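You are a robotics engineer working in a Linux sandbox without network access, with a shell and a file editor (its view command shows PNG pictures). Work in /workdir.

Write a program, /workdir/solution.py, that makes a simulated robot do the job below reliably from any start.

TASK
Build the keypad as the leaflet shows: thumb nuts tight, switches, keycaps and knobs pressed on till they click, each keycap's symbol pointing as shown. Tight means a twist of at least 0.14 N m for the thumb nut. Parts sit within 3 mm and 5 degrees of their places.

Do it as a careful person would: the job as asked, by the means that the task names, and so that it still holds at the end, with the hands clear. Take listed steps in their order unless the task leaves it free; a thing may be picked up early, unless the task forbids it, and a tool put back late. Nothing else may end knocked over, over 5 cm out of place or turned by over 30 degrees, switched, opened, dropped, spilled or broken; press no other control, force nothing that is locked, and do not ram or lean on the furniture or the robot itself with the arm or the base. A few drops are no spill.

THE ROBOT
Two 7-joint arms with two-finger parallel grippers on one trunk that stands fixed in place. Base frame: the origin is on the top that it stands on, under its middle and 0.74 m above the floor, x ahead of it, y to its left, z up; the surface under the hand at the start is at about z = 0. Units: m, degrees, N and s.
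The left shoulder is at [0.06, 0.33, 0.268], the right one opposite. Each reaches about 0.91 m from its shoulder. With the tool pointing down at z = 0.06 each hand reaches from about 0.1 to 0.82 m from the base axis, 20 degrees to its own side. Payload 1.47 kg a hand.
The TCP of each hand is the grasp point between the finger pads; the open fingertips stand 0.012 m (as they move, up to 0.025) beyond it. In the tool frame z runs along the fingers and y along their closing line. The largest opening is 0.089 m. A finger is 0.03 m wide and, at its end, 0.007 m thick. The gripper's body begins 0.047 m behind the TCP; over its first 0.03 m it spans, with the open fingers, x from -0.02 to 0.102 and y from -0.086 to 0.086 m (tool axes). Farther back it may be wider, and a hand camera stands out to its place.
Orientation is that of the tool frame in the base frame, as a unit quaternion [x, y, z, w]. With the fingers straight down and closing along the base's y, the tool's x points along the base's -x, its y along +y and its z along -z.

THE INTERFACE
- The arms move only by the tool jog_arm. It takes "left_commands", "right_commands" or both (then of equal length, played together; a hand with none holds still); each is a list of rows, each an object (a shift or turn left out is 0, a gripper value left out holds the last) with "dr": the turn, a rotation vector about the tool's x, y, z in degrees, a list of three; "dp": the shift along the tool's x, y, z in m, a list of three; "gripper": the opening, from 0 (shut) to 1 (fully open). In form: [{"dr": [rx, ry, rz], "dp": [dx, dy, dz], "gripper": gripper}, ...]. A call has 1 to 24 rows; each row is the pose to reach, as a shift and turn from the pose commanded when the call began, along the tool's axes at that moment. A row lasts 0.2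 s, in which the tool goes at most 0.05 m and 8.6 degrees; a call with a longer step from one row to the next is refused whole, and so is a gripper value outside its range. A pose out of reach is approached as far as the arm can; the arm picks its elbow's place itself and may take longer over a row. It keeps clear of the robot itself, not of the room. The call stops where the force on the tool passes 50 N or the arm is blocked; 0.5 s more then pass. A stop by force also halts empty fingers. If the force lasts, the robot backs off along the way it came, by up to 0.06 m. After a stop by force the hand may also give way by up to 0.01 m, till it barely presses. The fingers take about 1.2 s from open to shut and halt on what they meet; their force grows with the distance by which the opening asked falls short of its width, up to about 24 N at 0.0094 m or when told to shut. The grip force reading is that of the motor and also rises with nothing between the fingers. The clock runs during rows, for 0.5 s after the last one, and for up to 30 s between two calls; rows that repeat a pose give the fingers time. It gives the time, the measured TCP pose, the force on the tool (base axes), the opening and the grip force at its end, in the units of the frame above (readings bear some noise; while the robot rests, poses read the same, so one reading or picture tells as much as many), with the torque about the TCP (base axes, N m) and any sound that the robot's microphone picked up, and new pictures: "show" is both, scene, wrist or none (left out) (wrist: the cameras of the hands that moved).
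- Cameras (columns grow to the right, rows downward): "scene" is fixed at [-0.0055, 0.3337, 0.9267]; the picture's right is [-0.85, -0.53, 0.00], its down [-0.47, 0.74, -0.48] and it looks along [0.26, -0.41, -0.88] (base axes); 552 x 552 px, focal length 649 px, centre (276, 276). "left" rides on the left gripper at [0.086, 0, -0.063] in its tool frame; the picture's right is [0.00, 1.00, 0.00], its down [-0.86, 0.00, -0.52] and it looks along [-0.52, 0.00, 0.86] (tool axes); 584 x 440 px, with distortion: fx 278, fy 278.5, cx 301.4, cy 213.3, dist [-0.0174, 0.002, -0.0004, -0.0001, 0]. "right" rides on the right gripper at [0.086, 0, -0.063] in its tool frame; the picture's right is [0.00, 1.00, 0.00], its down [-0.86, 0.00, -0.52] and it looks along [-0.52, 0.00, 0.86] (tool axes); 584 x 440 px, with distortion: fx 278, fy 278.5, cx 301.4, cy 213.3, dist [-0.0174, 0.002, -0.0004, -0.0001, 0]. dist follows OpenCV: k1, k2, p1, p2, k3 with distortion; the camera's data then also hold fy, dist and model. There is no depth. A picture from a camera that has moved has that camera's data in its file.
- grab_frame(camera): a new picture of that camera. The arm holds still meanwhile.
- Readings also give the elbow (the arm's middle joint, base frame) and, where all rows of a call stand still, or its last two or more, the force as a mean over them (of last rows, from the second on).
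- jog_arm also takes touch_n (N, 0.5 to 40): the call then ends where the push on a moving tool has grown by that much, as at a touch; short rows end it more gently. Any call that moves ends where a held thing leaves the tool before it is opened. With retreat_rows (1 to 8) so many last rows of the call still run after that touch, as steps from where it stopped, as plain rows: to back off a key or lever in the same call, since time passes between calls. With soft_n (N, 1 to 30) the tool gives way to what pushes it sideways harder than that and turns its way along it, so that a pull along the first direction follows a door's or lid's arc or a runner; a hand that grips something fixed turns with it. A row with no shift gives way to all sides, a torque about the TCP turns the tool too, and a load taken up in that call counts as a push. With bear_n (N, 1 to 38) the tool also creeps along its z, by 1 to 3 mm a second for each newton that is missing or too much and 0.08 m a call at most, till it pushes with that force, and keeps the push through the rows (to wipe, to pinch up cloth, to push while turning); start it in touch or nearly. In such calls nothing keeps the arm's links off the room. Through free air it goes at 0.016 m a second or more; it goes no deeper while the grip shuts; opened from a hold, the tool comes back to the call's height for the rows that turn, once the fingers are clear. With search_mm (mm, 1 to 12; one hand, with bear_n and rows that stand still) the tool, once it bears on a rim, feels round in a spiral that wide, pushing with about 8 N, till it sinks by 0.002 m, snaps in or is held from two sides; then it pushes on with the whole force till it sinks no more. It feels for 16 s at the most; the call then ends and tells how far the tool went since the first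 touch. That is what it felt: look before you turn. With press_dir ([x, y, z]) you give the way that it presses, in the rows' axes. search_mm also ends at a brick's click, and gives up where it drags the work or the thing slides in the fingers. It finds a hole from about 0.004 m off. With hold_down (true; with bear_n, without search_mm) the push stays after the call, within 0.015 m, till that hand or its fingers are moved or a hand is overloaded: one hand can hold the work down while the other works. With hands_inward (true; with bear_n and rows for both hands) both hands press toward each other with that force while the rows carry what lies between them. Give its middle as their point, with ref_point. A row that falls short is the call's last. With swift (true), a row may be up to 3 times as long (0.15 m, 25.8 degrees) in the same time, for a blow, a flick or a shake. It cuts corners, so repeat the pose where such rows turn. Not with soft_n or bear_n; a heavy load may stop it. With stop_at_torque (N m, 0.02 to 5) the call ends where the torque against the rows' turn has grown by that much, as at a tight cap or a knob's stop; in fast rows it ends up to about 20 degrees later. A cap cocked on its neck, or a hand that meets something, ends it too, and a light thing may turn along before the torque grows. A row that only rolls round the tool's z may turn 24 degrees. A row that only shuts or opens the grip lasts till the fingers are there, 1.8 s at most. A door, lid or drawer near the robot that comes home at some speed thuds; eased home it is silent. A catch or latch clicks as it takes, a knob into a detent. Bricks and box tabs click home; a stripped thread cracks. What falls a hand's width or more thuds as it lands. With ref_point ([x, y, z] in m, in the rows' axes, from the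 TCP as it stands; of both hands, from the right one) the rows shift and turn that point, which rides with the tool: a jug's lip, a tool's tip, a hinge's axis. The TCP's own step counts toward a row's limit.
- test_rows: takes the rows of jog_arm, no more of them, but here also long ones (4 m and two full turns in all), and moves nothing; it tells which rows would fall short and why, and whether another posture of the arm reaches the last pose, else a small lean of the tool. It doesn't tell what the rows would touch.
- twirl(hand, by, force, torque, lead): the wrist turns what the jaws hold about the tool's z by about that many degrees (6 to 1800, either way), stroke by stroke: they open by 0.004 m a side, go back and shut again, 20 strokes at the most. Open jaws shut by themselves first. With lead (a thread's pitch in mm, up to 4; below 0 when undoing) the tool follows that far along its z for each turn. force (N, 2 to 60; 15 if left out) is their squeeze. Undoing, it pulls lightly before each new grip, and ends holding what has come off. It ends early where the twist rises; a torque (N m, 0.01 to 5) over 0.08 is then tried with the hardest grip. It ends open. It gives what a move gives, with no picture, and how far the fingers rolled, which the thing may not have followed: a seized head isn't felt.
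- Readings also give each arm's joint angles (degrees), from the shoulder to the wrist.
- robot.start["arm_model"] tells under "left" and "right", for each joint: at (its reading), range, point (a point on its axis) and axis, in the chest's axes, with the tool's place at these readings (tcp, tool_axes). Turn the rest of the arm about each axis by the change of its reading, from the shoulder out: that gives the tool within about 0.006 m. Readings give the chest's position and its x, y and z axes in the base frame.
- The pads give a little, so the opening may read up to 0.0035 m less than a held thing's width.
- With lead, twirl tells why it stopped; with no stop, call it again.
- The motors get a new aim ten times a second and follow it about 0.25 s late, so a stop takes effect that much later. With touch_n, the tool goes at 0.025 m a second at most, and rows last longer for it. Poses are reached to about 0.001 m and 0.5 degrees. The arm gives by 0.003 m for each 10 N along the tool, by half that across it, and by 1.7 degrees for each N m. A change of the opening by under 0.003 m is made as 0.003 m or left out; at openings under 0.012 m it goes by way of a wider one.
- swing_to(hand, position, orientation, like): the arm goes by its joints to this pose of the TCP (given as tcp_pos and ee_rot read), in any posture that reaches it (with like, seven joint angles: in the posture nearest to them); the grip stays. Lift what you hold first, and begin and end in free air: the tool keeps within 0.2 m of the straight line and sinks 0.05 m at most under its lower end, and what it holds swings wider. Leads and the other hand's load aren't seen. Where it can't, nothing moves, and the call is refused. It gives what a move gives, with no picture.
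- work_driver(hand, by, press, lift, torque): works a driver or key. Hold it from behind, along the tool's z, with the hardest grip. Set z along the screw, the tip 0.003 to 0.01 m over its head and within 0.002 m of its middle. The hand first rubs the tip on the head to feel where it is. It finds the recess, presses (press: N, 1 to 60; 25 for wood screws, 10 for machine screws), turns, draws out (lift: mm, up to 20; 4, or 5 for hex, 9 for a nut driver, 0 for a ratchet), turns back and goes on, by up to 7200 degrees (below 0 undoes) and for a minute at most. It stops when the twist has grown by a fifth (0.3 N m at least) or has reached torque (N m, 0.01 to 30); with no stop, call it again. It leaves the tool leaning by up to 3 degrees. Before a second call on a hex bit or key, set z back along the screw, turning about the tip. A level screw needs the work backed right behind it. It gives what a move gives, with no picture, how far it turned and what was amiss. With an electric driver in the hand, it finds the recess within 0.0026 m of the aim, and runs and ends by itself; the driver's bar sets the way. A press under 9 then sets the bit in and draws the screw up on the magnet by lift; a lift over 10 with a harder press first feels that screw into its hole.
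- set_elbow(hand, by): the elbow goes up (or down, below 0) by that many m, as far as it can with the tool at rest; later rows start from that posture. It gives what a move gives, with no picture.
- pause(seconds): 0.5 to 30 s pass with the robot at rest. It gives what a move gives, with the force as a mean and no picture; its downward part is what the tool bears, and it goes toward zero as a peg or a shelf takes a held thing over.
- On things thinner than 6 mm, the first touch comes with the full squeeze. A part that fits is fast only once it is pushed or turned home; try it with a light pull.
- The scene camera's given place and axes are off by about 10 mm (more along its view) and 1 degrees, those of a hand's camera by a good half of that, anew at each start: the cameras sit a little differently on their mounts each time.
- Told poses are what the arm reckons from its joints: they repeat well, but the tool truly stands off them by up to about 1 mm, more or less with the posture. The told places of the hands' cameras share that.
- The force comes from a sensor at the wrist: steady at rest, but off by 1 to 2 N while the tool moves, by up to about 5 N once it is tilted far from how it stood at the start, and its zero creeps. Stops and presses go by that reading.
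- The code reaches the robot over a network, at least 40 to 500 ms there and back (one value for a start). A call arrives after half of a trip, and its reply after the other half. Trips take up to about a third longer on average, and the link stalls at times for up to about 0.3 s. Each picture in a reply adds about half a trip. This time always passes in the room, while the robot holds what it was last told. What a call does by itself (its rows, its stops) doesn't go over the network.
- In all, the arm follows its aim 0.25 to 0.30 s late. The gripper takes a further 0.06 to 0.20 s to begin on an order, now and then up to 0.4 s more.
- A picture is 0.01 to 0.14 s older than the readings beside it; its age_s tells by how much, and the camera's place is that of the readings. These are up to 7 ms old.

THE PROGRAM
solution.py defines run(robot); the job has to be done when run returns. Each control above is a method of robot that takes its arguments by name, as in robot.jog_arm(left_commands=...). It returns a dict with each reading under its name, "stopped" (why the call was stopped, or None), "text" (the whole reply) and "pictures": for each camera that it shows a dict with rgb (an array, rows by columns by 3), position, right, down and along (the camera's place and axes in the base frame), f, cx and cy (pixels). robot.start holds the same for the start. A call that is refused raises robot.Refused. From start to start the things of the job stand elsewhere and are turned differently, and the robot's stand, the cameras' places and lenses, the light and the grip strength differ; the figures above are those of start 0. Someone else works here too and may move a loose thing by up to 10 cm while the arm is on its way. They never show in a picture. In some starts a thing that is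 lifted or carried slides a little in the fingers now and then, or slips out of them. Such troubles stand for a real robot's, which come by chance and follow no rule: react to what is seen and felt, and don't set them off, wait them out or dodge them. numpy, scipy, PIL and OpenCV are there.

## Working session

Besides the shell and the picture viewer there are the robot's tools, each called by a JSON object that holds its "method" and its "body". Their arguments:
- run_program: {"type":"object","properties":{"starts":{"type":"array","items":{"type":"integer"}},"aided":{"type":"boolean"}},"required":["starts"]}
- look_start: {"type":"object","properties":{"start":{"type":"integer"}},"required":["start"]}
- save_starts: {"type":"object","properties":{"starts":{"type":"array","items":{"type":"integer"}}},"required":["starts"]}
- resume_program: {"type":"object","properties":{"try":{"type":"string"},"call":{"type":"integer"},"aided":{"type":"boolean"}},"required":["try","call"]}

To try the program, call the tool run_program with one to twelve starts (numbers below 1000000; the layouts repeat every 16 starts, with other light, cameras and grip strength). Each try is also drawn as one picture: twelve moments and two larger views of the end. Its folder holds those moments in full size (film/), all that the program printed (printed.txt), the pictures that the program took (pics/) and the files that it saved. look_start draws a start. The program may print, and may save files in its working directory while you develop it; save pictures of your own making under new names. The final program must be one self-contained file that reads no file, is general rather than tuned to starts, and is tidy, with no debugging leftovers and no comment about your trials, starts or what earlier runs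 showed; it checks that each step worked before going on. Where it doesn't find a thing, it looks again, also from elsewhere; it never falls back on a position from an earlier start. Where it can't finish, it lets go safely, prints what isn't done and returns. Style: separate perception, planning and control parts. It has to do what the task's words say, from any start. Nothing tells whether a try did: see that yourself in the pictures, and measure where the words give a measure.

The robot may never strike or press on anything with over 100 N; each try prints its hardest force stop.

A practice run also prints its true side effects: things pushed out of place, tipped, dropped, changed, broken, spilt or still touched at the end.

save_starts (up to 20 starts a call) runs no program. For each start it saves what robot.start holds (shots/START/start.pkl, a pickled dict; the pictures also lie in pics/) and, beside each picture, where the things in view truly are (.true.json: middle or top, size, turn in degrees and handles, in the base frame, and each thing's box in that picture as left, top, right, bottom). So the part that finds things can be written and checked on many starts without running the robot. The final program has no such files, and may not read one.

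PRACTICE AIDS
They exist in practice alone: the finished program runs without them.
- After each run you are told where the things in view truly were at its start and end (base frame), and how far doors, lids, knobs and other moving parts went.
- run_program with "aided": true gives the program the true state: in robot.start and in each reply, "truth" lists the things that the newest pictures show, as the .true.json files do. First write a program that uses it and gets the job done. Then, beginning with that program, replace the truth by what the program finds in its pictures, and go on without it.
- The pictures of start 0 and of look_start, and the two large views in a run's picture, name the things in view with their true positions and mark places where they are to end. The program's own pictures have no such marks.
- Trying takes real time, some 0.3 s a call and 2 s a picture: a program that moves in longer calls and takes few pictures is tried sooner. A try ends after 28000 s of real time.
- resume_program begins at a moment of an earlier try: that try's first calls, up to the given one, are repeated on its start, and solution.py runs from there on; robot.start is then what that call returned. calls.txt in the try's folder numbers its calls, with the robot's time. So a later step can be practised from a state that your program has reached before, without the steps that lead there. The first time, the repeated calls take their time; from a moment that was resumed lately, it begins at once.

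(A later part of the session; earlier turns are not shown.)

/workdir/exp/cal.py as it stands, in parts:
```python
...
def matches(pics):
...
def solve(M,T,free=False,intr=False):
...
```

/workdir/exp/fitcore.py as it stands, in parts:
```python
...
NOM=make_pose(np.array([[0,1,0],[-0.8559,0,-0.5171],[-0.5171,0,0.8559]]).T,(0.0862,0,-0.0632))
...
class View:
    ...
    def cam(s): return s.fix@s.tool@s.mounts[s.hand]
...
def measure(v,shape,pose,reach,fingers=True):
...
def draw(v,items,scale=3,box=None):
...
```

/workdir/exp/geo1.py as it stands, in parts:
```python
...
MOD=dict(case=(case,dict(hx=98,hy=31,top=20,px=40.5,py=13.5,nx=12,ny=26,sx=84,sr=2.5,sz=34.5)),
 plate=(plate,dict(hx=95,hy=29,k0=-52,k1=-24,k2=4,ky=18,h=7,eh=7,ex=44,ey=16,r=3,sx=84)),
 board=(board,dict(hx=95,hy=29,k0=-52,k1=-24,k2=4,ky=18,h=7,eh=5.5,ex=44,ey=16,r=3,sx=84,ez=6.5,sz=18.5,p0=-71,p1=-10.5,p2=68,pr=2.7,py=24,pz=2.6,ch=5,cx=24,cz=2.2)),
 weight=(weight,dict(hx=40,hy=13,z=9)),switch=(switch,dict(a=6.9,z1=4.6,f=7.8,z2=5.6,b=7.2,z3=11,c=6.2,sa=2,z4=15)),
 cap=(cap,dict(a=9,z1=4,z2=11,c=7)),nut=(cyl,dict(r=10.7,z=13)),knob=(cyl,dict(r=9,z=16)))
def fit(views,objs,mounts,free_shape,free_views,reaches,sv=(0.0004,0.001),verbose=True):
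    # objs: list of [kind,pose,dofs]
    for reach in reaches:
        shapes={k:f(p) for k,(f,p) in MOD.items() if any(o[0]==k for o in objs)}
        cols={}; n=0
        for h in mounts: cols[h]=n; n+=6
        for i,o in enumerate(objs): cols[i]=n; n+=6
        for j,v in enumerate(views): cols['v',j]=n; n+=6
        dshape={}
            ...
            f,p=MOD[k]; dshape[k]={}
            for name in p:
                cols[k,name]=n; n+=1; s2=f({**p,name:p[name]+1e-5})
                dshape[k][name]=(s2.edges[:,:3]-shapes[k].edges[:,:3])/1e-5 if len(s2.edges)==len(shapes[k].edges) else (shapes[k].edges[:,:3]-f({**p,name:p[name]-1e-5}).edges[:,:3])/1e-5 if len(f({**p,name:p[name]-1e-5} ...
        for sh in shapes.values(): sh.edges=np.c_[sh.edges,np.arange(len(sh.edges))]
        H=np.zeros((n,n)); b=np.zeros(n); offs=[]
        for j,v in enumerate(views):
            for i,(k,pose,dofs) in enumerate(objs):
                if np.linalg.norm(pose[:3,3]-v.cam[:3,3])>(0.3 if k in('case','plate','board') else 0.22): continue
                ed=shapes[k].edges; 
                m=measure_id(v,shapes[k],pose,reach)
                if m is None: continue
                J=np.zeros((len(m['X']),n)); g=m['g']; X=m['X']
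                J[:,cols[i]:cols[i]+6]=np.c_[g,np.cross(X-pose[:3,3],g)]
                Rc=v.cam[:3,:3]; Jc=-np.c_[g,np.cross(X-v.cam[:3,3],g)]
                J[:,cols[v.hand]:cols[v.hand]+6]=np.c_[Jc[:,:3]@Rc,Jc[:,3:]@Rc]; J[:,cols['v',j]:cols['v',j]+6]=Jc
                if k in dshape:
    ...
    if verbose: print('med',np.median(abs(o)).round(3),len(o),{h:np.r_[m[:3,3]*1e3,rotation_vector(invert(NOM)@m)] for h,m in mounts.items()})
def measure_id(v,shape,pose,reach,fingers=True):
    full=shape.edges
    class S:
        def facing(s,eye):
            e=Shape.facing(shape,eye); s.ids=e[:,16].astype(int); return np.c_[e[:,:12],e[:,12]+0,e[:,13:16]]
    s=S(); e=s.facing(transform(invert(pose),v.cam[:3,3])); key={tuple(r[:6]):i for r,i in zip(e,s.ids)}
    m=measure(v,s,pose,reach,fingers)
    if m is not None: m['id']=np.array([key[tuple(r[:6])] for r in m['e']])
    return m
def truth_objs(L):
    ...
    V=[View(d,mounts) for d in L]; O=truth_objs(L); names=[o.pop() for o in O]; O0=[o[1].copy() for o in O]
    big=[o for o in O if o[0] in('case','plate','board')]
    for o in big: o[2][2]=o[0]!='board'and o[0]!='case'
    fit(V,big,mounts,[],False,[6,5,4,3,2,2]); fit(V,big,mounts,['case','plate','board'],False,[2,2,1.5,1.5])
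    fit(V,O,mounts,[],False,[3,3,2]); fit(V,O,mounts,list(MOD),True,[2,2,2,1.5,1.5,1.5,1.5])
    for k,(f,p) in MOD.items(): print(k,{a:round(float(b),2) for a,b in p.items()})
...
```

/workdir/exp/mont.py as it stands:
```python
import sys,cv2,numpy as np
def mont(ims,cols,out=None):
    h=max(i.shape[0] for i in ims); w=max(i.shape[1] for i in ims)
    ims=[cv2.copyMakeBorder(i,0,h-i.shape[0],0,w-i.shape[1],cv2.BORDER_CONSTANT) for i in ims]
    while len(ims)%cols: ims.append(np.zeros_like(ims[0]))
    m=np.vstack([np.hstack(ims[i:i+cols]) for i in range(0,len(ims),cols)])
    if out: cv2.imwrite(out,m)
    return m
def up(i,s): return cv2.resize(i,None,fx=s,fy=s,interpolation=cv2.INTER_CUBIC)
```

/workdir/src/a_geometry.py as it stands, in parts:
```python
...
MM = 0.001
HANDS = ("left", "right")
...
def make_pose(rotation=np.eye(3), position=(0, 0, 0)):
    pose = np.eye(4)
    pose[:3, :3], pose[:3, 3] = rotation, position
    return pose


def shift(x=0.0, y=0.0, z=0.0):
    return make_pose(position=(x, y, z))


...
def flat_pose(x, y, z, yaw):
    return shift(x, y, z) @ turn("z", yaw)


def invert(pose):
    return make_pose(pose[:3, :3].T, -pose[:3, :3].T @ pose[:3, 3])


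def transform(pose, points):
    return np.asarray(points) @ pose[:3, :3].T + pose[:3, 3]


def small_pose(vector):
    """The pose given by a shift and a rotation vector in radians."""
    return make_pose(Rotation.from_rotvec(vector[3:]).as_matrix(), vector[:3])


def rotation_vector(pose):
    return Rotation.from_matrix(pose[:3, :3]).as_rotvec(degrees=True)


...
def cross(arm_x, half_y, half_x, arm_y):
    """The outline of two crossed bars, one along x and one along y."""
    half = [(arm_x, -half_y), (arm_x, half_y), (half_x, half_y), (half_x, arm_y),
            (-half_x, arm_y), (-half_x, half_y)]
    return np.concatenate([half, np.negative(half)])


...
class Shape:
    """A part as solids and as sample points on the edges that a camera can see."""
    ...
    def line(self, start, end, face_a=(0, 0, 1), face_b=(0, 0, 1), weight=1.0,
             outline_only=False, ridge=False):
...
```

```bash
cd /workdir; python3 - <<'EOF'
s=open('exp/geo1.py').read()
s=s.replace("    big=[o for","""    v=V[33]; uv=np.array([583-(1183%304)/0.52,439-((977%177)/0.52+100)]); r=v.cam[:3,:3]@np.r_[(uv-v.c)/v.f,1]; c=v.cam[:3,3]+r*(0.008-v.cam[2,3])/r[2]
    O.append(['knob',flat_pose(c[0],c[1],0,0),[1,1,0,0,0,0]]); names.append('knob'); O0.append(O[-1][1].copy())
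    big=[o for""")
s=s.replace("[],False,[3,3,2])","[],False,[4,3,3,2])")
open('exp/geo1.py','w').write(s)
EOF
time python3 exp/geo1.py
```

```text
med 0.304 17417 {'left': array([ 86.06,   1.37, -69.36,   0.26,   0.55,   0.7 ])}
med 0.259 17025 {'left': array([ 86.04,   1.37, -69.44,   0.26,   0.55,   0.71])}
med 0.332 23972 {'left': array([ 86.09,   1.4 , -69.39,   0.24,   0.55,   0.71])}
med 0.156 23715 {'left': array([ 86.3 ,   1.56, -68.88,   0.2 ,   0.52,   0.69])}
case {'hx': 98.0, 'hy': 31.0, 'top': 19.44, 'px': 40.47, 'py': 13.47, 'nx': 11.86, 'ny': 25.87, 'sx': 83.98, 'sr': 2.53, 'sz': 33.14}
plate {'hx': 95.08, 'hy': 29.12, 'k0': -52.0, 'k1': -24.0, 'k2': 4.0, 'ky': 17.99, 'h': 7.0, 'eh': 7.0, 'ex': 44.0, 'ey': 16.0, 'r': 2.78, 'sx': 83.99}
board {'hx': 94.79, 'hy': 28.93, 'k0': -52.0, 'k1': -24.0, 'k2': 4.0, 'ky': 17.94, 'h': 7.0, 'eh': 5.55, 'ex': 43.86, 'ey': 15.97, 'r': 3.02, 'sx': 83.89, 'ez': 6.68, 'sz': 17.74, 'p0': -69.96, 'p1': -10.04, 'p2': 67.83, 'pr': 2.54, 'py': 23.97, 'pz': 3.55, 'ch': 5.16, 'cx': 23.96, 'cz': 1.85}
weight {'hx': 39.91, 'hy': 12.96, 'z': 7.85}
switch {'a': 6.38, 'z1': 4.44, 'f': 7.87, 'z2': 4.69, 'b': 7.4, 'z3': 10.73, 'c': 6.5, 'sa': 1.99, 'z4': 14.65}
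cap {'a': 8.9, 'z1': 3.5, 'z2': 10.12, 'c': 7.54}
nut {'r': 10.39, 'z': 11.64}
knob {'r': 9.16, 'z': 15.43}
keypad case [-0.23  0.23  0.  ] -0.3 | brass weight [-0.69  0.12 -0.  ] 0.5 | circuit board [-0.45  0.46  0.  ] -0.2 | switch plate [ 0.22  0.65 -0.63] 0.1 | thumb nut [-0.55  0.25 -0.  ] 0.0 | thumb nut [-0.19  0.25 -0.  ] 0.0 | key switch [0.31 0.25 0.  ] 0.2 | key switch [0.36 0.31 0.  ] 0.0 | key switch [0.22 0.05 0.  ] -0.7 | key switch [-0.31  0.7   0.  ] -0.0 | key switch [-0.53  0.43  0.  ] -0.2 | key switch [ 0.23  0.03 -0.  ] 0.4 | red keycap [ 0.22 -0.   -0.  ] -0.0 | green keycap [0. 0. 0.] 0.0 | yellow keycap [ 0.4   0.67 -0.  ] -0.7 | white keycap [0.04 0.98 0.  ] 0.2 | knob [ 0.63  0.3  -0.  ] 0.0 | 
view err [0.24 0.22 0.19] [0.02 0.02 0.02]
real	0m16.397s
user	0m18.744s
sys	0m0.212s
```

View /workdir/v/a.png

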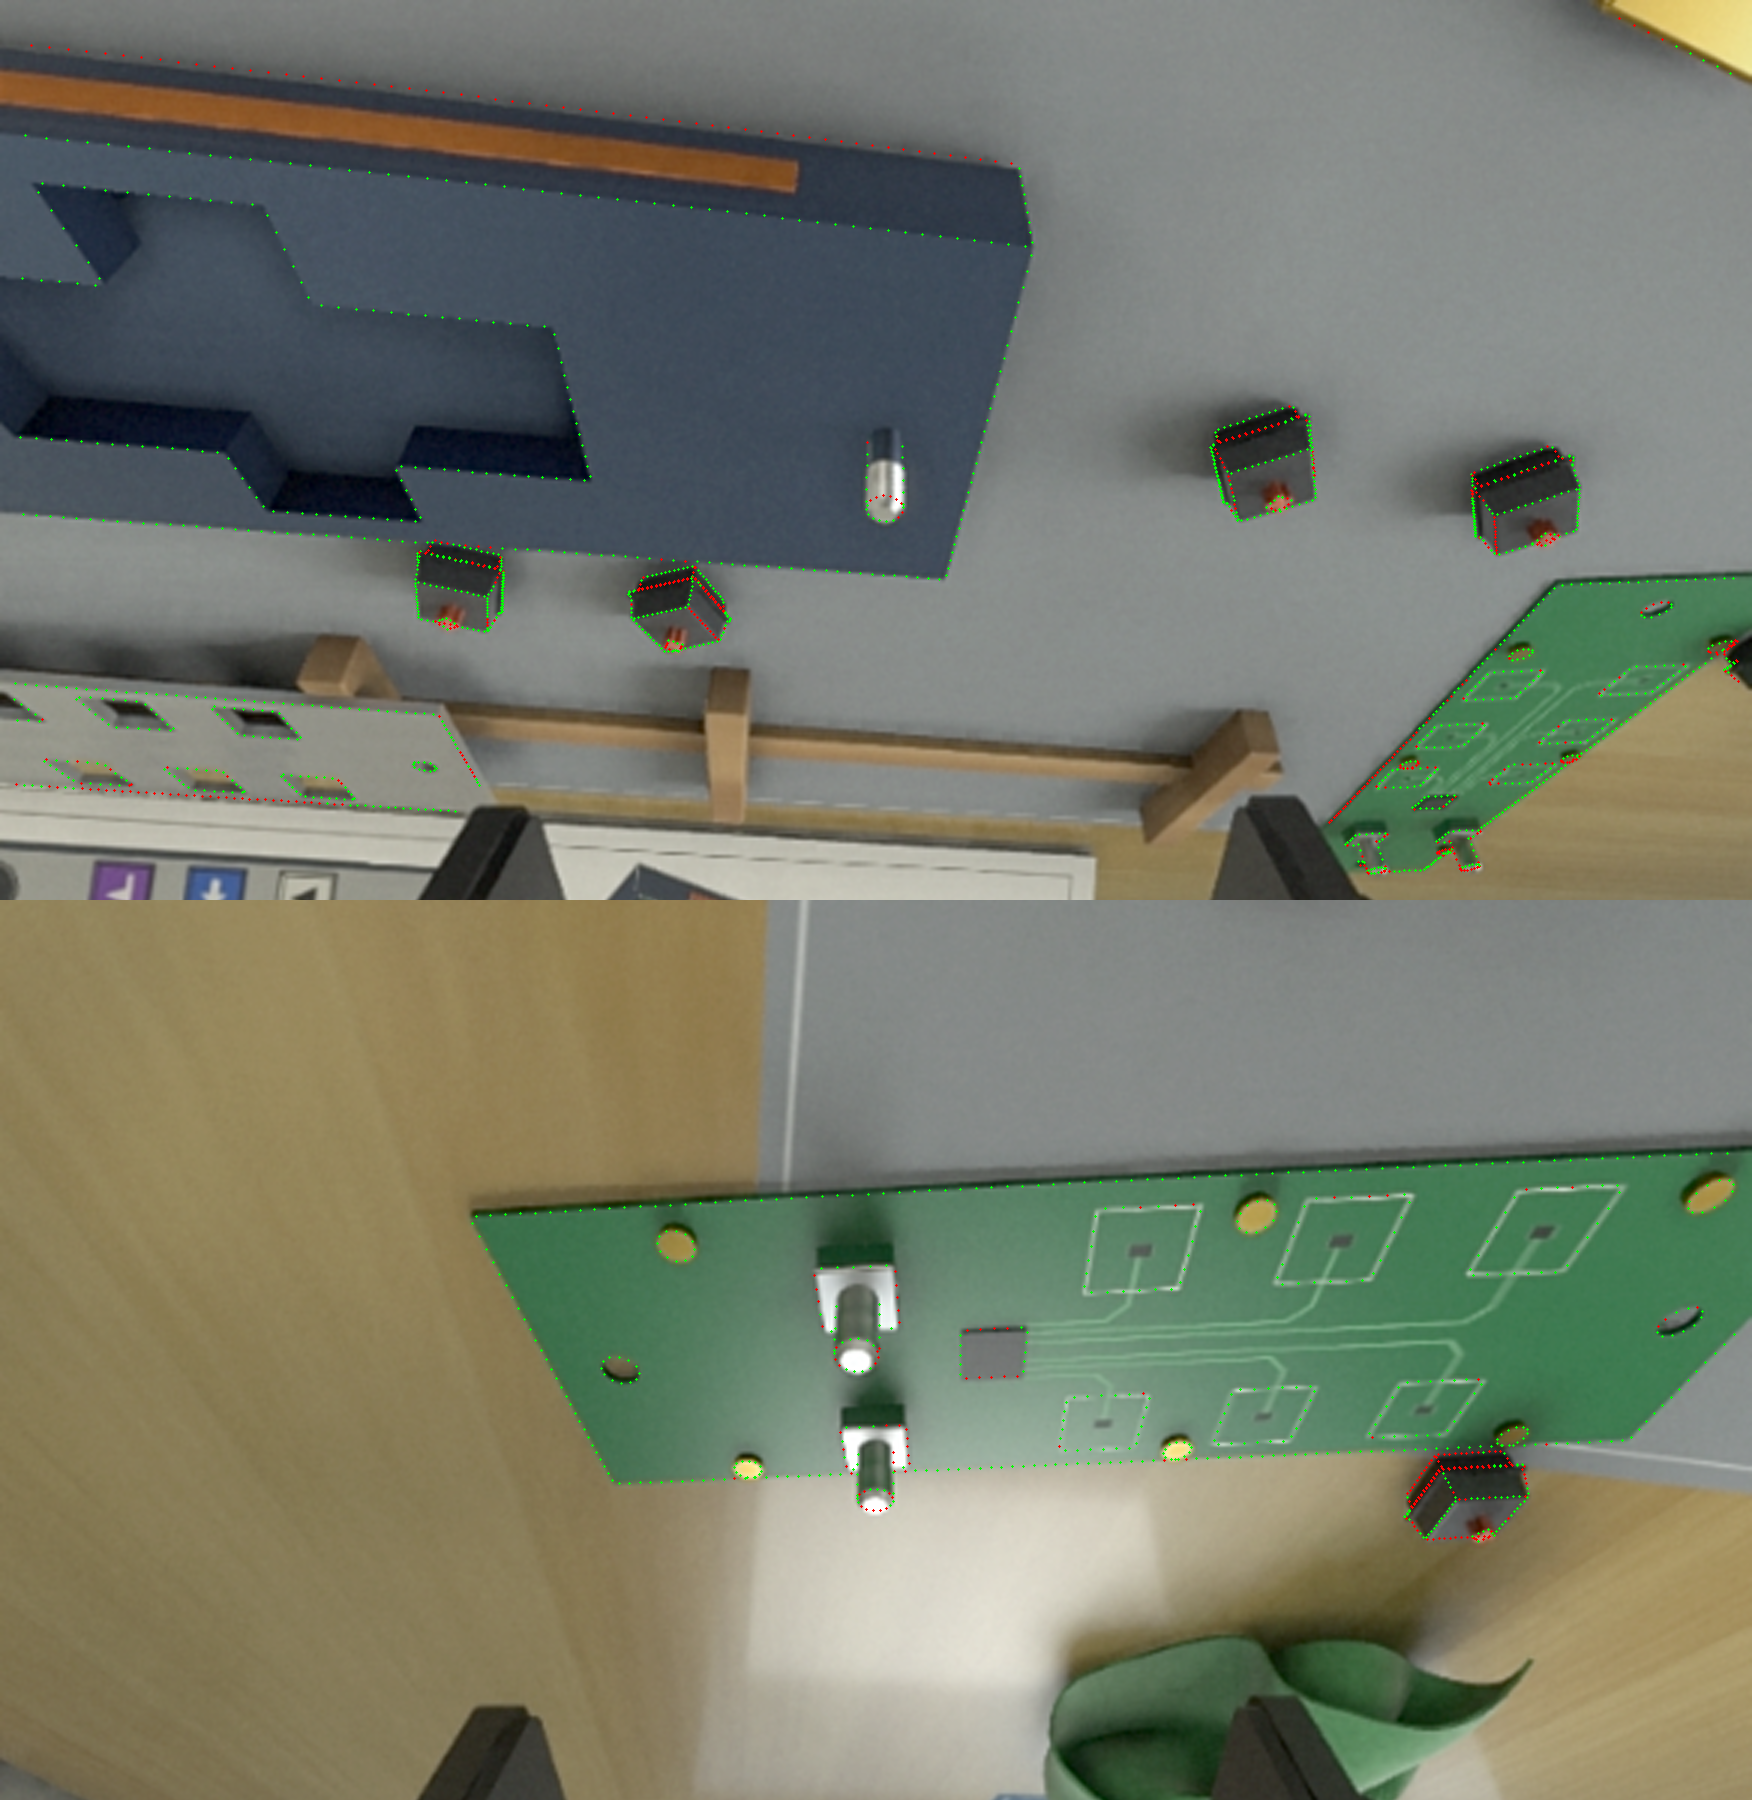

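```bash
cd /workdir
cat > exp/geo2.py <<'EOF'
import sys; sys.path.insert(0,'exp')
from geo1 import *
import cal
MOD['case'][1].update(top=20,sz=33.7,px=40.5,py=13.5,nx=11.9,ny=25.9); MOD['plate'][1].update(r=2.8)
MOD['switch'][1].update(a=6.5,z1=5,f=7.85,z2=5.4,b=7.4,z3=11.2,c=6.5,z4=15.15); MOD['cap'][1].update(a=8.9,z1=4,z2=10.6,c=7.55)
MOD['nut'][1].update(r=10.4,z=12.1); MOD['weight'][1].update(z=8.3); MOD['knob'][1].update(r=9.15,z=15.9)
import geo1
out={}
for run in ['004_start0']+['006_start%d'%s for s in (1,2,3,5,6,9,11,13,14,15)]:
    L=pickle.load(open(f'runs/{run}/log.pkl','rb'))
    for h in HANDS:
        D=[d for d in L if d['hand']==h]
        M,T=cal.matches([d['pic'] for d in D]); x,r,_=cal.solve(M,T)
        m=NOM@small_pose(x[:6]); m[2,3]=-0.0632; mounts={h:m}
        V=[View(d,mounts) for d in D]; O=[o[:3] for o in truth_objs(L) if o[0] in('case','plate','weight','cap','switch')]
        for o in O: o[2]=[0]*6
        far=lambda *a,**k: fit(*a,**k)
        src=open('exp/geo1.py').read()
        best=None
        for dz in (-0.006,0,0.006):
            mounts[h]=shift(0,0,dz)@m
            exec(src[src.index('def fit('):src.index('def measure_id')].replace('0.3 if','0.45 if').replace('else 0.22','else 0.4'),geo1.__dict__)
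            geo1.fit(V,O,mounts,[],False,[5,4,3,2],verbose=False)
            sc=sum((abs(q['off'])<0.7).sum() for v in V for o in O if o[0] in('case','plate') for q in [measure(v,MOD[o[0]][0](MOD[o[0]][1]),o[1],2)] if q)
            if best is None or sc>best[0]: best=(sc,mounts[h])
        mounts[h]=best[1]
        for o in O: o[2]=[1,1,0,0,0,1]
        print(run,end=' '); geo1.fit(V,O,mounts,[],False,[2,2,1.5,1.5])
        out[run,h]=(mounts[h],np.mean([d['pic']['rgb'] for d in D],0).astype(np.uint8),D[0])
pickle.dump(out,open('exp/mounts.pkl','wb'))
EOF
time python3 exp/geo2.py | tr -s ' ' | cut -c1-130
```

```text
004_start0 med 0.31 4392 {'left': array([ 83.24, -1.31, -66.22, 0.34, 0.35, -0.13])}
004_start0 med 0.327 5805 {'right': array([ 77.12, 1.16, -62.75, -0.08, 0.36, 0.41])}
006_start1 med 0.36 4861 {'left': array([ 99.22, 2.68, -66.34, -0.21, 0.13, 0.14])}
006_start1 med 0.347 5112 {'right': array([ 79.03, -3.02, -61.47, -0.21, 0.4 , 0.02])}
006_start2 med 0.22 4781 {'left': array([ 87.01, -3.36, -61.72, -0.07, -0.36, 0.27])}
006_start2 med 0.265 5653 {'right': array([ 90.43, 4. , -64.24, -0.15, 0.35, -0.47])}
006_start3 med 0.268 5604 {'left': array([ 92.8 , 0.2 , -64.81, -0.77, -0.08, 0.23])}
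006_start3 med 0.197 6475 {'right': array([ 89.22, 1.78, -69.81, -0.04, -0.19, 0.35])}
006_start5 med 0.224 5783 {'left': array([ 84.48, -5.12, -66.46, -0.04, -0.49, -0.11])}
006_start5 med 0.215 5229 {'right': array([ 80.92, -2.98, -62.06, -0. , -0. , -0.05])}
006_start6 med 0.296 6895 {'left': array([ 84.8 , -7.24, -61.16, -0.06, 0.67, 0.18])}
006_start6 med 0.311 4519 {'right': array([ 84.23, -1.77, -71.27, -0.24, -0.37, -0.28])}
006_start9 med 0.456 6212 {'left': array([ 85.91, -6.77, -59.41, 0.01, -0.36, 0.56])}
006_start9 med 0.218 3711 {'right': array([ 84.92, 0.26, -67.87, -0. , 0.16, 0.13])}
006_start11 med 0.265 5085 {'left': array([ 95.94, -3.18, -70.85, -0.12, 0.25, 0.77])}
006_start11 med 0.182 6277 {'right': array([ 86.2 , 6.09, -65.89, -0.05, 0.04, -0.27])}
006_start13 med 0.242 6149 {'left': array([ 90.93, -1.35, -74.32, 0.11, -0.15, -0.51])}
006_start13 med 0.285 5319 {'right': array([ 87.58, -0.15, -68.69, -0.56, -0.47, -0.04])}
006_start14 med 0.343 5223 {'left': array([ 89.83, 0.96, -67.71, 0.14, 0.66, 0.01])}
006_start14 med 0.189 5974 {'right': array([ 85.38, 4.88, -68.55, -0.47, -0.44, 0.84])}
006_start15 med 0.304 6851 {'left': array([ 89.08, 1.79, -55.38, -0.2 , -0.34, 0.18])}
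006_start15 med 0.181 5565 {'right': array([ 82.35, 4.08, -55.96, 0.31, -0.45, 0.49])}
real	1m33.713s
user	1m38.308s
sys	0m1.538s
```

```bash
cd /workdir; cat > exp/geo3.py <<'EOF'
import sys; sys.path.insert(0,'exp')
from geo1 import *
out=pickle.load(open('exp/mounts.pkl','rb'))
V={}
for k,(m,im,d) in out.items():
    d=dict(d,pic=dict(d['pic'],rgb=im)); v=View(d,{k[1]:m.copy()}); v.tool=np.eye(4); V[k]=v
v=V['006_start2','left']
def back(uv,axis,val):
    n=cv2.undistortPoints(np.array([[uv]],float),np.array([[v.f[0],0,v.c[0]],[0,v.f[1],v.c[1]],[0,0,1]]),v.dist)[0,0]; r=v.cam[:3,:3]@np.r_[n,1]; c=v.cam[:3,3]
    return (c+r*(val*MM-c[axis])/r[axis])/MM*[1,-1,1]
segs=np.array([[back((201,342),1,-44.4),back((171,428),1,-44.4)],[back((191,292),1,-44.4),back((201,324),1,-44.4)],[back((170,282),0,12),back((182,282),0,12)],
 [back((164,288),0,14),back((150,313),0,14)],[back((140,324),0,14),back((101,394),0,14)],[back((72,404),0,17),back((90,400.5),0,17)]])
print(segs.reshape(-1,6))
def shape(segs):
    s=Shape(1)
    for sg in (1,-1):
        for a,b in segs: s.line(a*[1,sg,1]*MM,b*[1,sg,1]*MM,(0,0,-1),(0,0,-1))
    return s
m0={k:v.mounts[k[1]].copy() for k,v in V.items()}; keys=list(V); s0=segs.copy()
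for reach in (6,5,4,3,2,2,1.5,1.5,1.5):
    sh=shape(segs); ns=segs.size; n=ns+6*len(V); H=np.zeros((n,n)); b=np.zeros(n); D=[]
    for i in range(ns):
        q=segs.copy().ravel(); q[i]+=1e-6; D.append((shape(q.reshape(segs.shape)).edges[:,:3]-sh.edges[:,:3])/1e-6)
    sh.edges=np.c_[sh.edges,np.arange(len(sh.edges))]; offs=[]
    for j,k in enumerate(keys):
        v=V[k]; m=measure_id(v,sh,np.eye(4),reach,False); J=np.zeros((len(m['X']),n)); g=m['g']
        for i in range(ns): J[:,i]=(D[i][m['id']]*g).sum(1)
        c=ns+6*j; J[:,c:c+6]=-np.c_[g,np.cross(m['X']-v.cam[:3,3],g)]
        w=m['w']/(1+(m['off']/(0.3*reach))**2); H+=J.T@(J*w[:,None]); b+=J.T@(w*m['off']); offs.append(m['off'])
        e=np.r_[v.cam[:3,3]-m0[k][:3,3],np.radians(rotation_vector(v.cam@invert(m0[k])))]; pr=np.array([1/0.0006**2]*3+[1/0.0015**2]*3)*0.1
        H[c:c+6,c:c+6]+=np.diag(pr); b[c:c+6]-=pr*e
    H[:ns,:ns]+=np.eye(ns)*0.02; b[:ns]-=0.02*(segs-s0).ravel()
    x=np.linalg.solve(H,b); segs=segs+x[:ns].reshape(segs.shape)
    for j,k in enumerate(keys):
        e=x[ns+6*j:ns+6*j+6]; c=V[k].cam; V[k].mounts[k[1]]=make_pose(Rotation.from_rotvec(e[3:]).as_matrix()@c[:3,:3],c[:3,3]+e[:3])
    print(reach,np.median(abs(np.concatenate(offs))).round(3),end='; ')
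print(); print(segs.reshape(-1,6))
for h in HANDS:
    E=np.array([np.r_[(V[k].cam[:3,3]-m0[k][:3,3])*1e3,rotation_vector(V[k].cam@invert(m0[k]))] for k in keys if k[1]==h]); print(h,E.mean(0),E.std(0))
sh=shape(segs)
# fingers alone
E=[]
for k in keys:
    v=V[k]
    for it in range(6):
        m=measure(v,sh,np.eye(4),1.5,False); J=-np.c_[m['g'],np.cross(m['X']-v.cam[:3,3],m['g'])]; w=m['w']/(1+(m['off']/0.45)**2)
        e=np.linalg.solve(J.T@(J*w[:,None])+np.eye(6),J.T@(w*m['off'])); c=v.cam; v.mounts[k[1]]=make_pose(Rotation.from_rotvec(e[3:]).as_matrix()@c[:3,:3],c[:3,3]+e[:3])
    d=v.cam@invert(m0[k]); E.append(np.r_[transform(d,[0,0,0.025])*1e3-[0,0,25],rotation_vector(d),np.median(abs(m['off']))])
E=np.array(E); print(E[0::2].mean(0),E[0::2].std(0)); print(E[1::2].mean(0),E[1::2].std(0))
mont([draw(V[k],[(sh,np.eye(4),False)],3)[750:] for k in keys[2:4]],1,'v/a.png')
EOF
time python3 exp/geo3.py
```

```text
[[-13.82  44.4    5.97 -13.06  44.4  -23.79]
 [ 10.45  44.4    9.69  -7.81  44.4    9.84]
 [ 12.    53.14  13.13  12.    48.63  13.14]
 [ 14.    52.77   8.22  14.    52.74  -2.56]
 [ 14.    53.93  -6.71  14.    53.63 -27.04]
 [ 17.    57.01 -30.72  17.    53.28 -29.92]]
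6 1.062; 5 0.132; 4 0.089; 3 0.085; 2 0.085; 2 0.082; 1.5 0.082; 1.5 0.08; 1.5 0.081; 
[[-14.07  44.32   6.19 -14.23  44.39 -23.51]
 [ 10.45  44.24  10.18  -7.9   44.28  10.2 ]
 [ 15.72  52.35   9.57  15.35  47.96  10.17]
 [ 16.75  50.8    8.03  16.72  50.86  -2.56]
 [  9.02  57.54  -6.6    8.49  58.06 -27.43]
 [ 14.13  57.16 -28.97  14.28  53.45 -28.15]]
left [-0.04 -0.21  0.13 -0.07  0.01 -0.02] [0.47 0.22 0.49 0.04 0.02 0.07]
right [ 0.07 -0.27 -0.11  0.03 -0.01  0.  ] [0.63 0.24 0.37 0.04 0.07 0.06]
[ 0.   -0.07  0.14 -0.14  0.05 -0.13  0.08] [0.44 0.22 0.46 0.06 0.07 0.12 0.04]
[ 0.06 -0.32 -0.13  0.02 -0.01 -0.01  0.1 ] [0.49 0.19 0.29 0.06 0.15 0.11 0.04]
real	0m1.848s
user	0m2.742s
sys	0m0.232s
```

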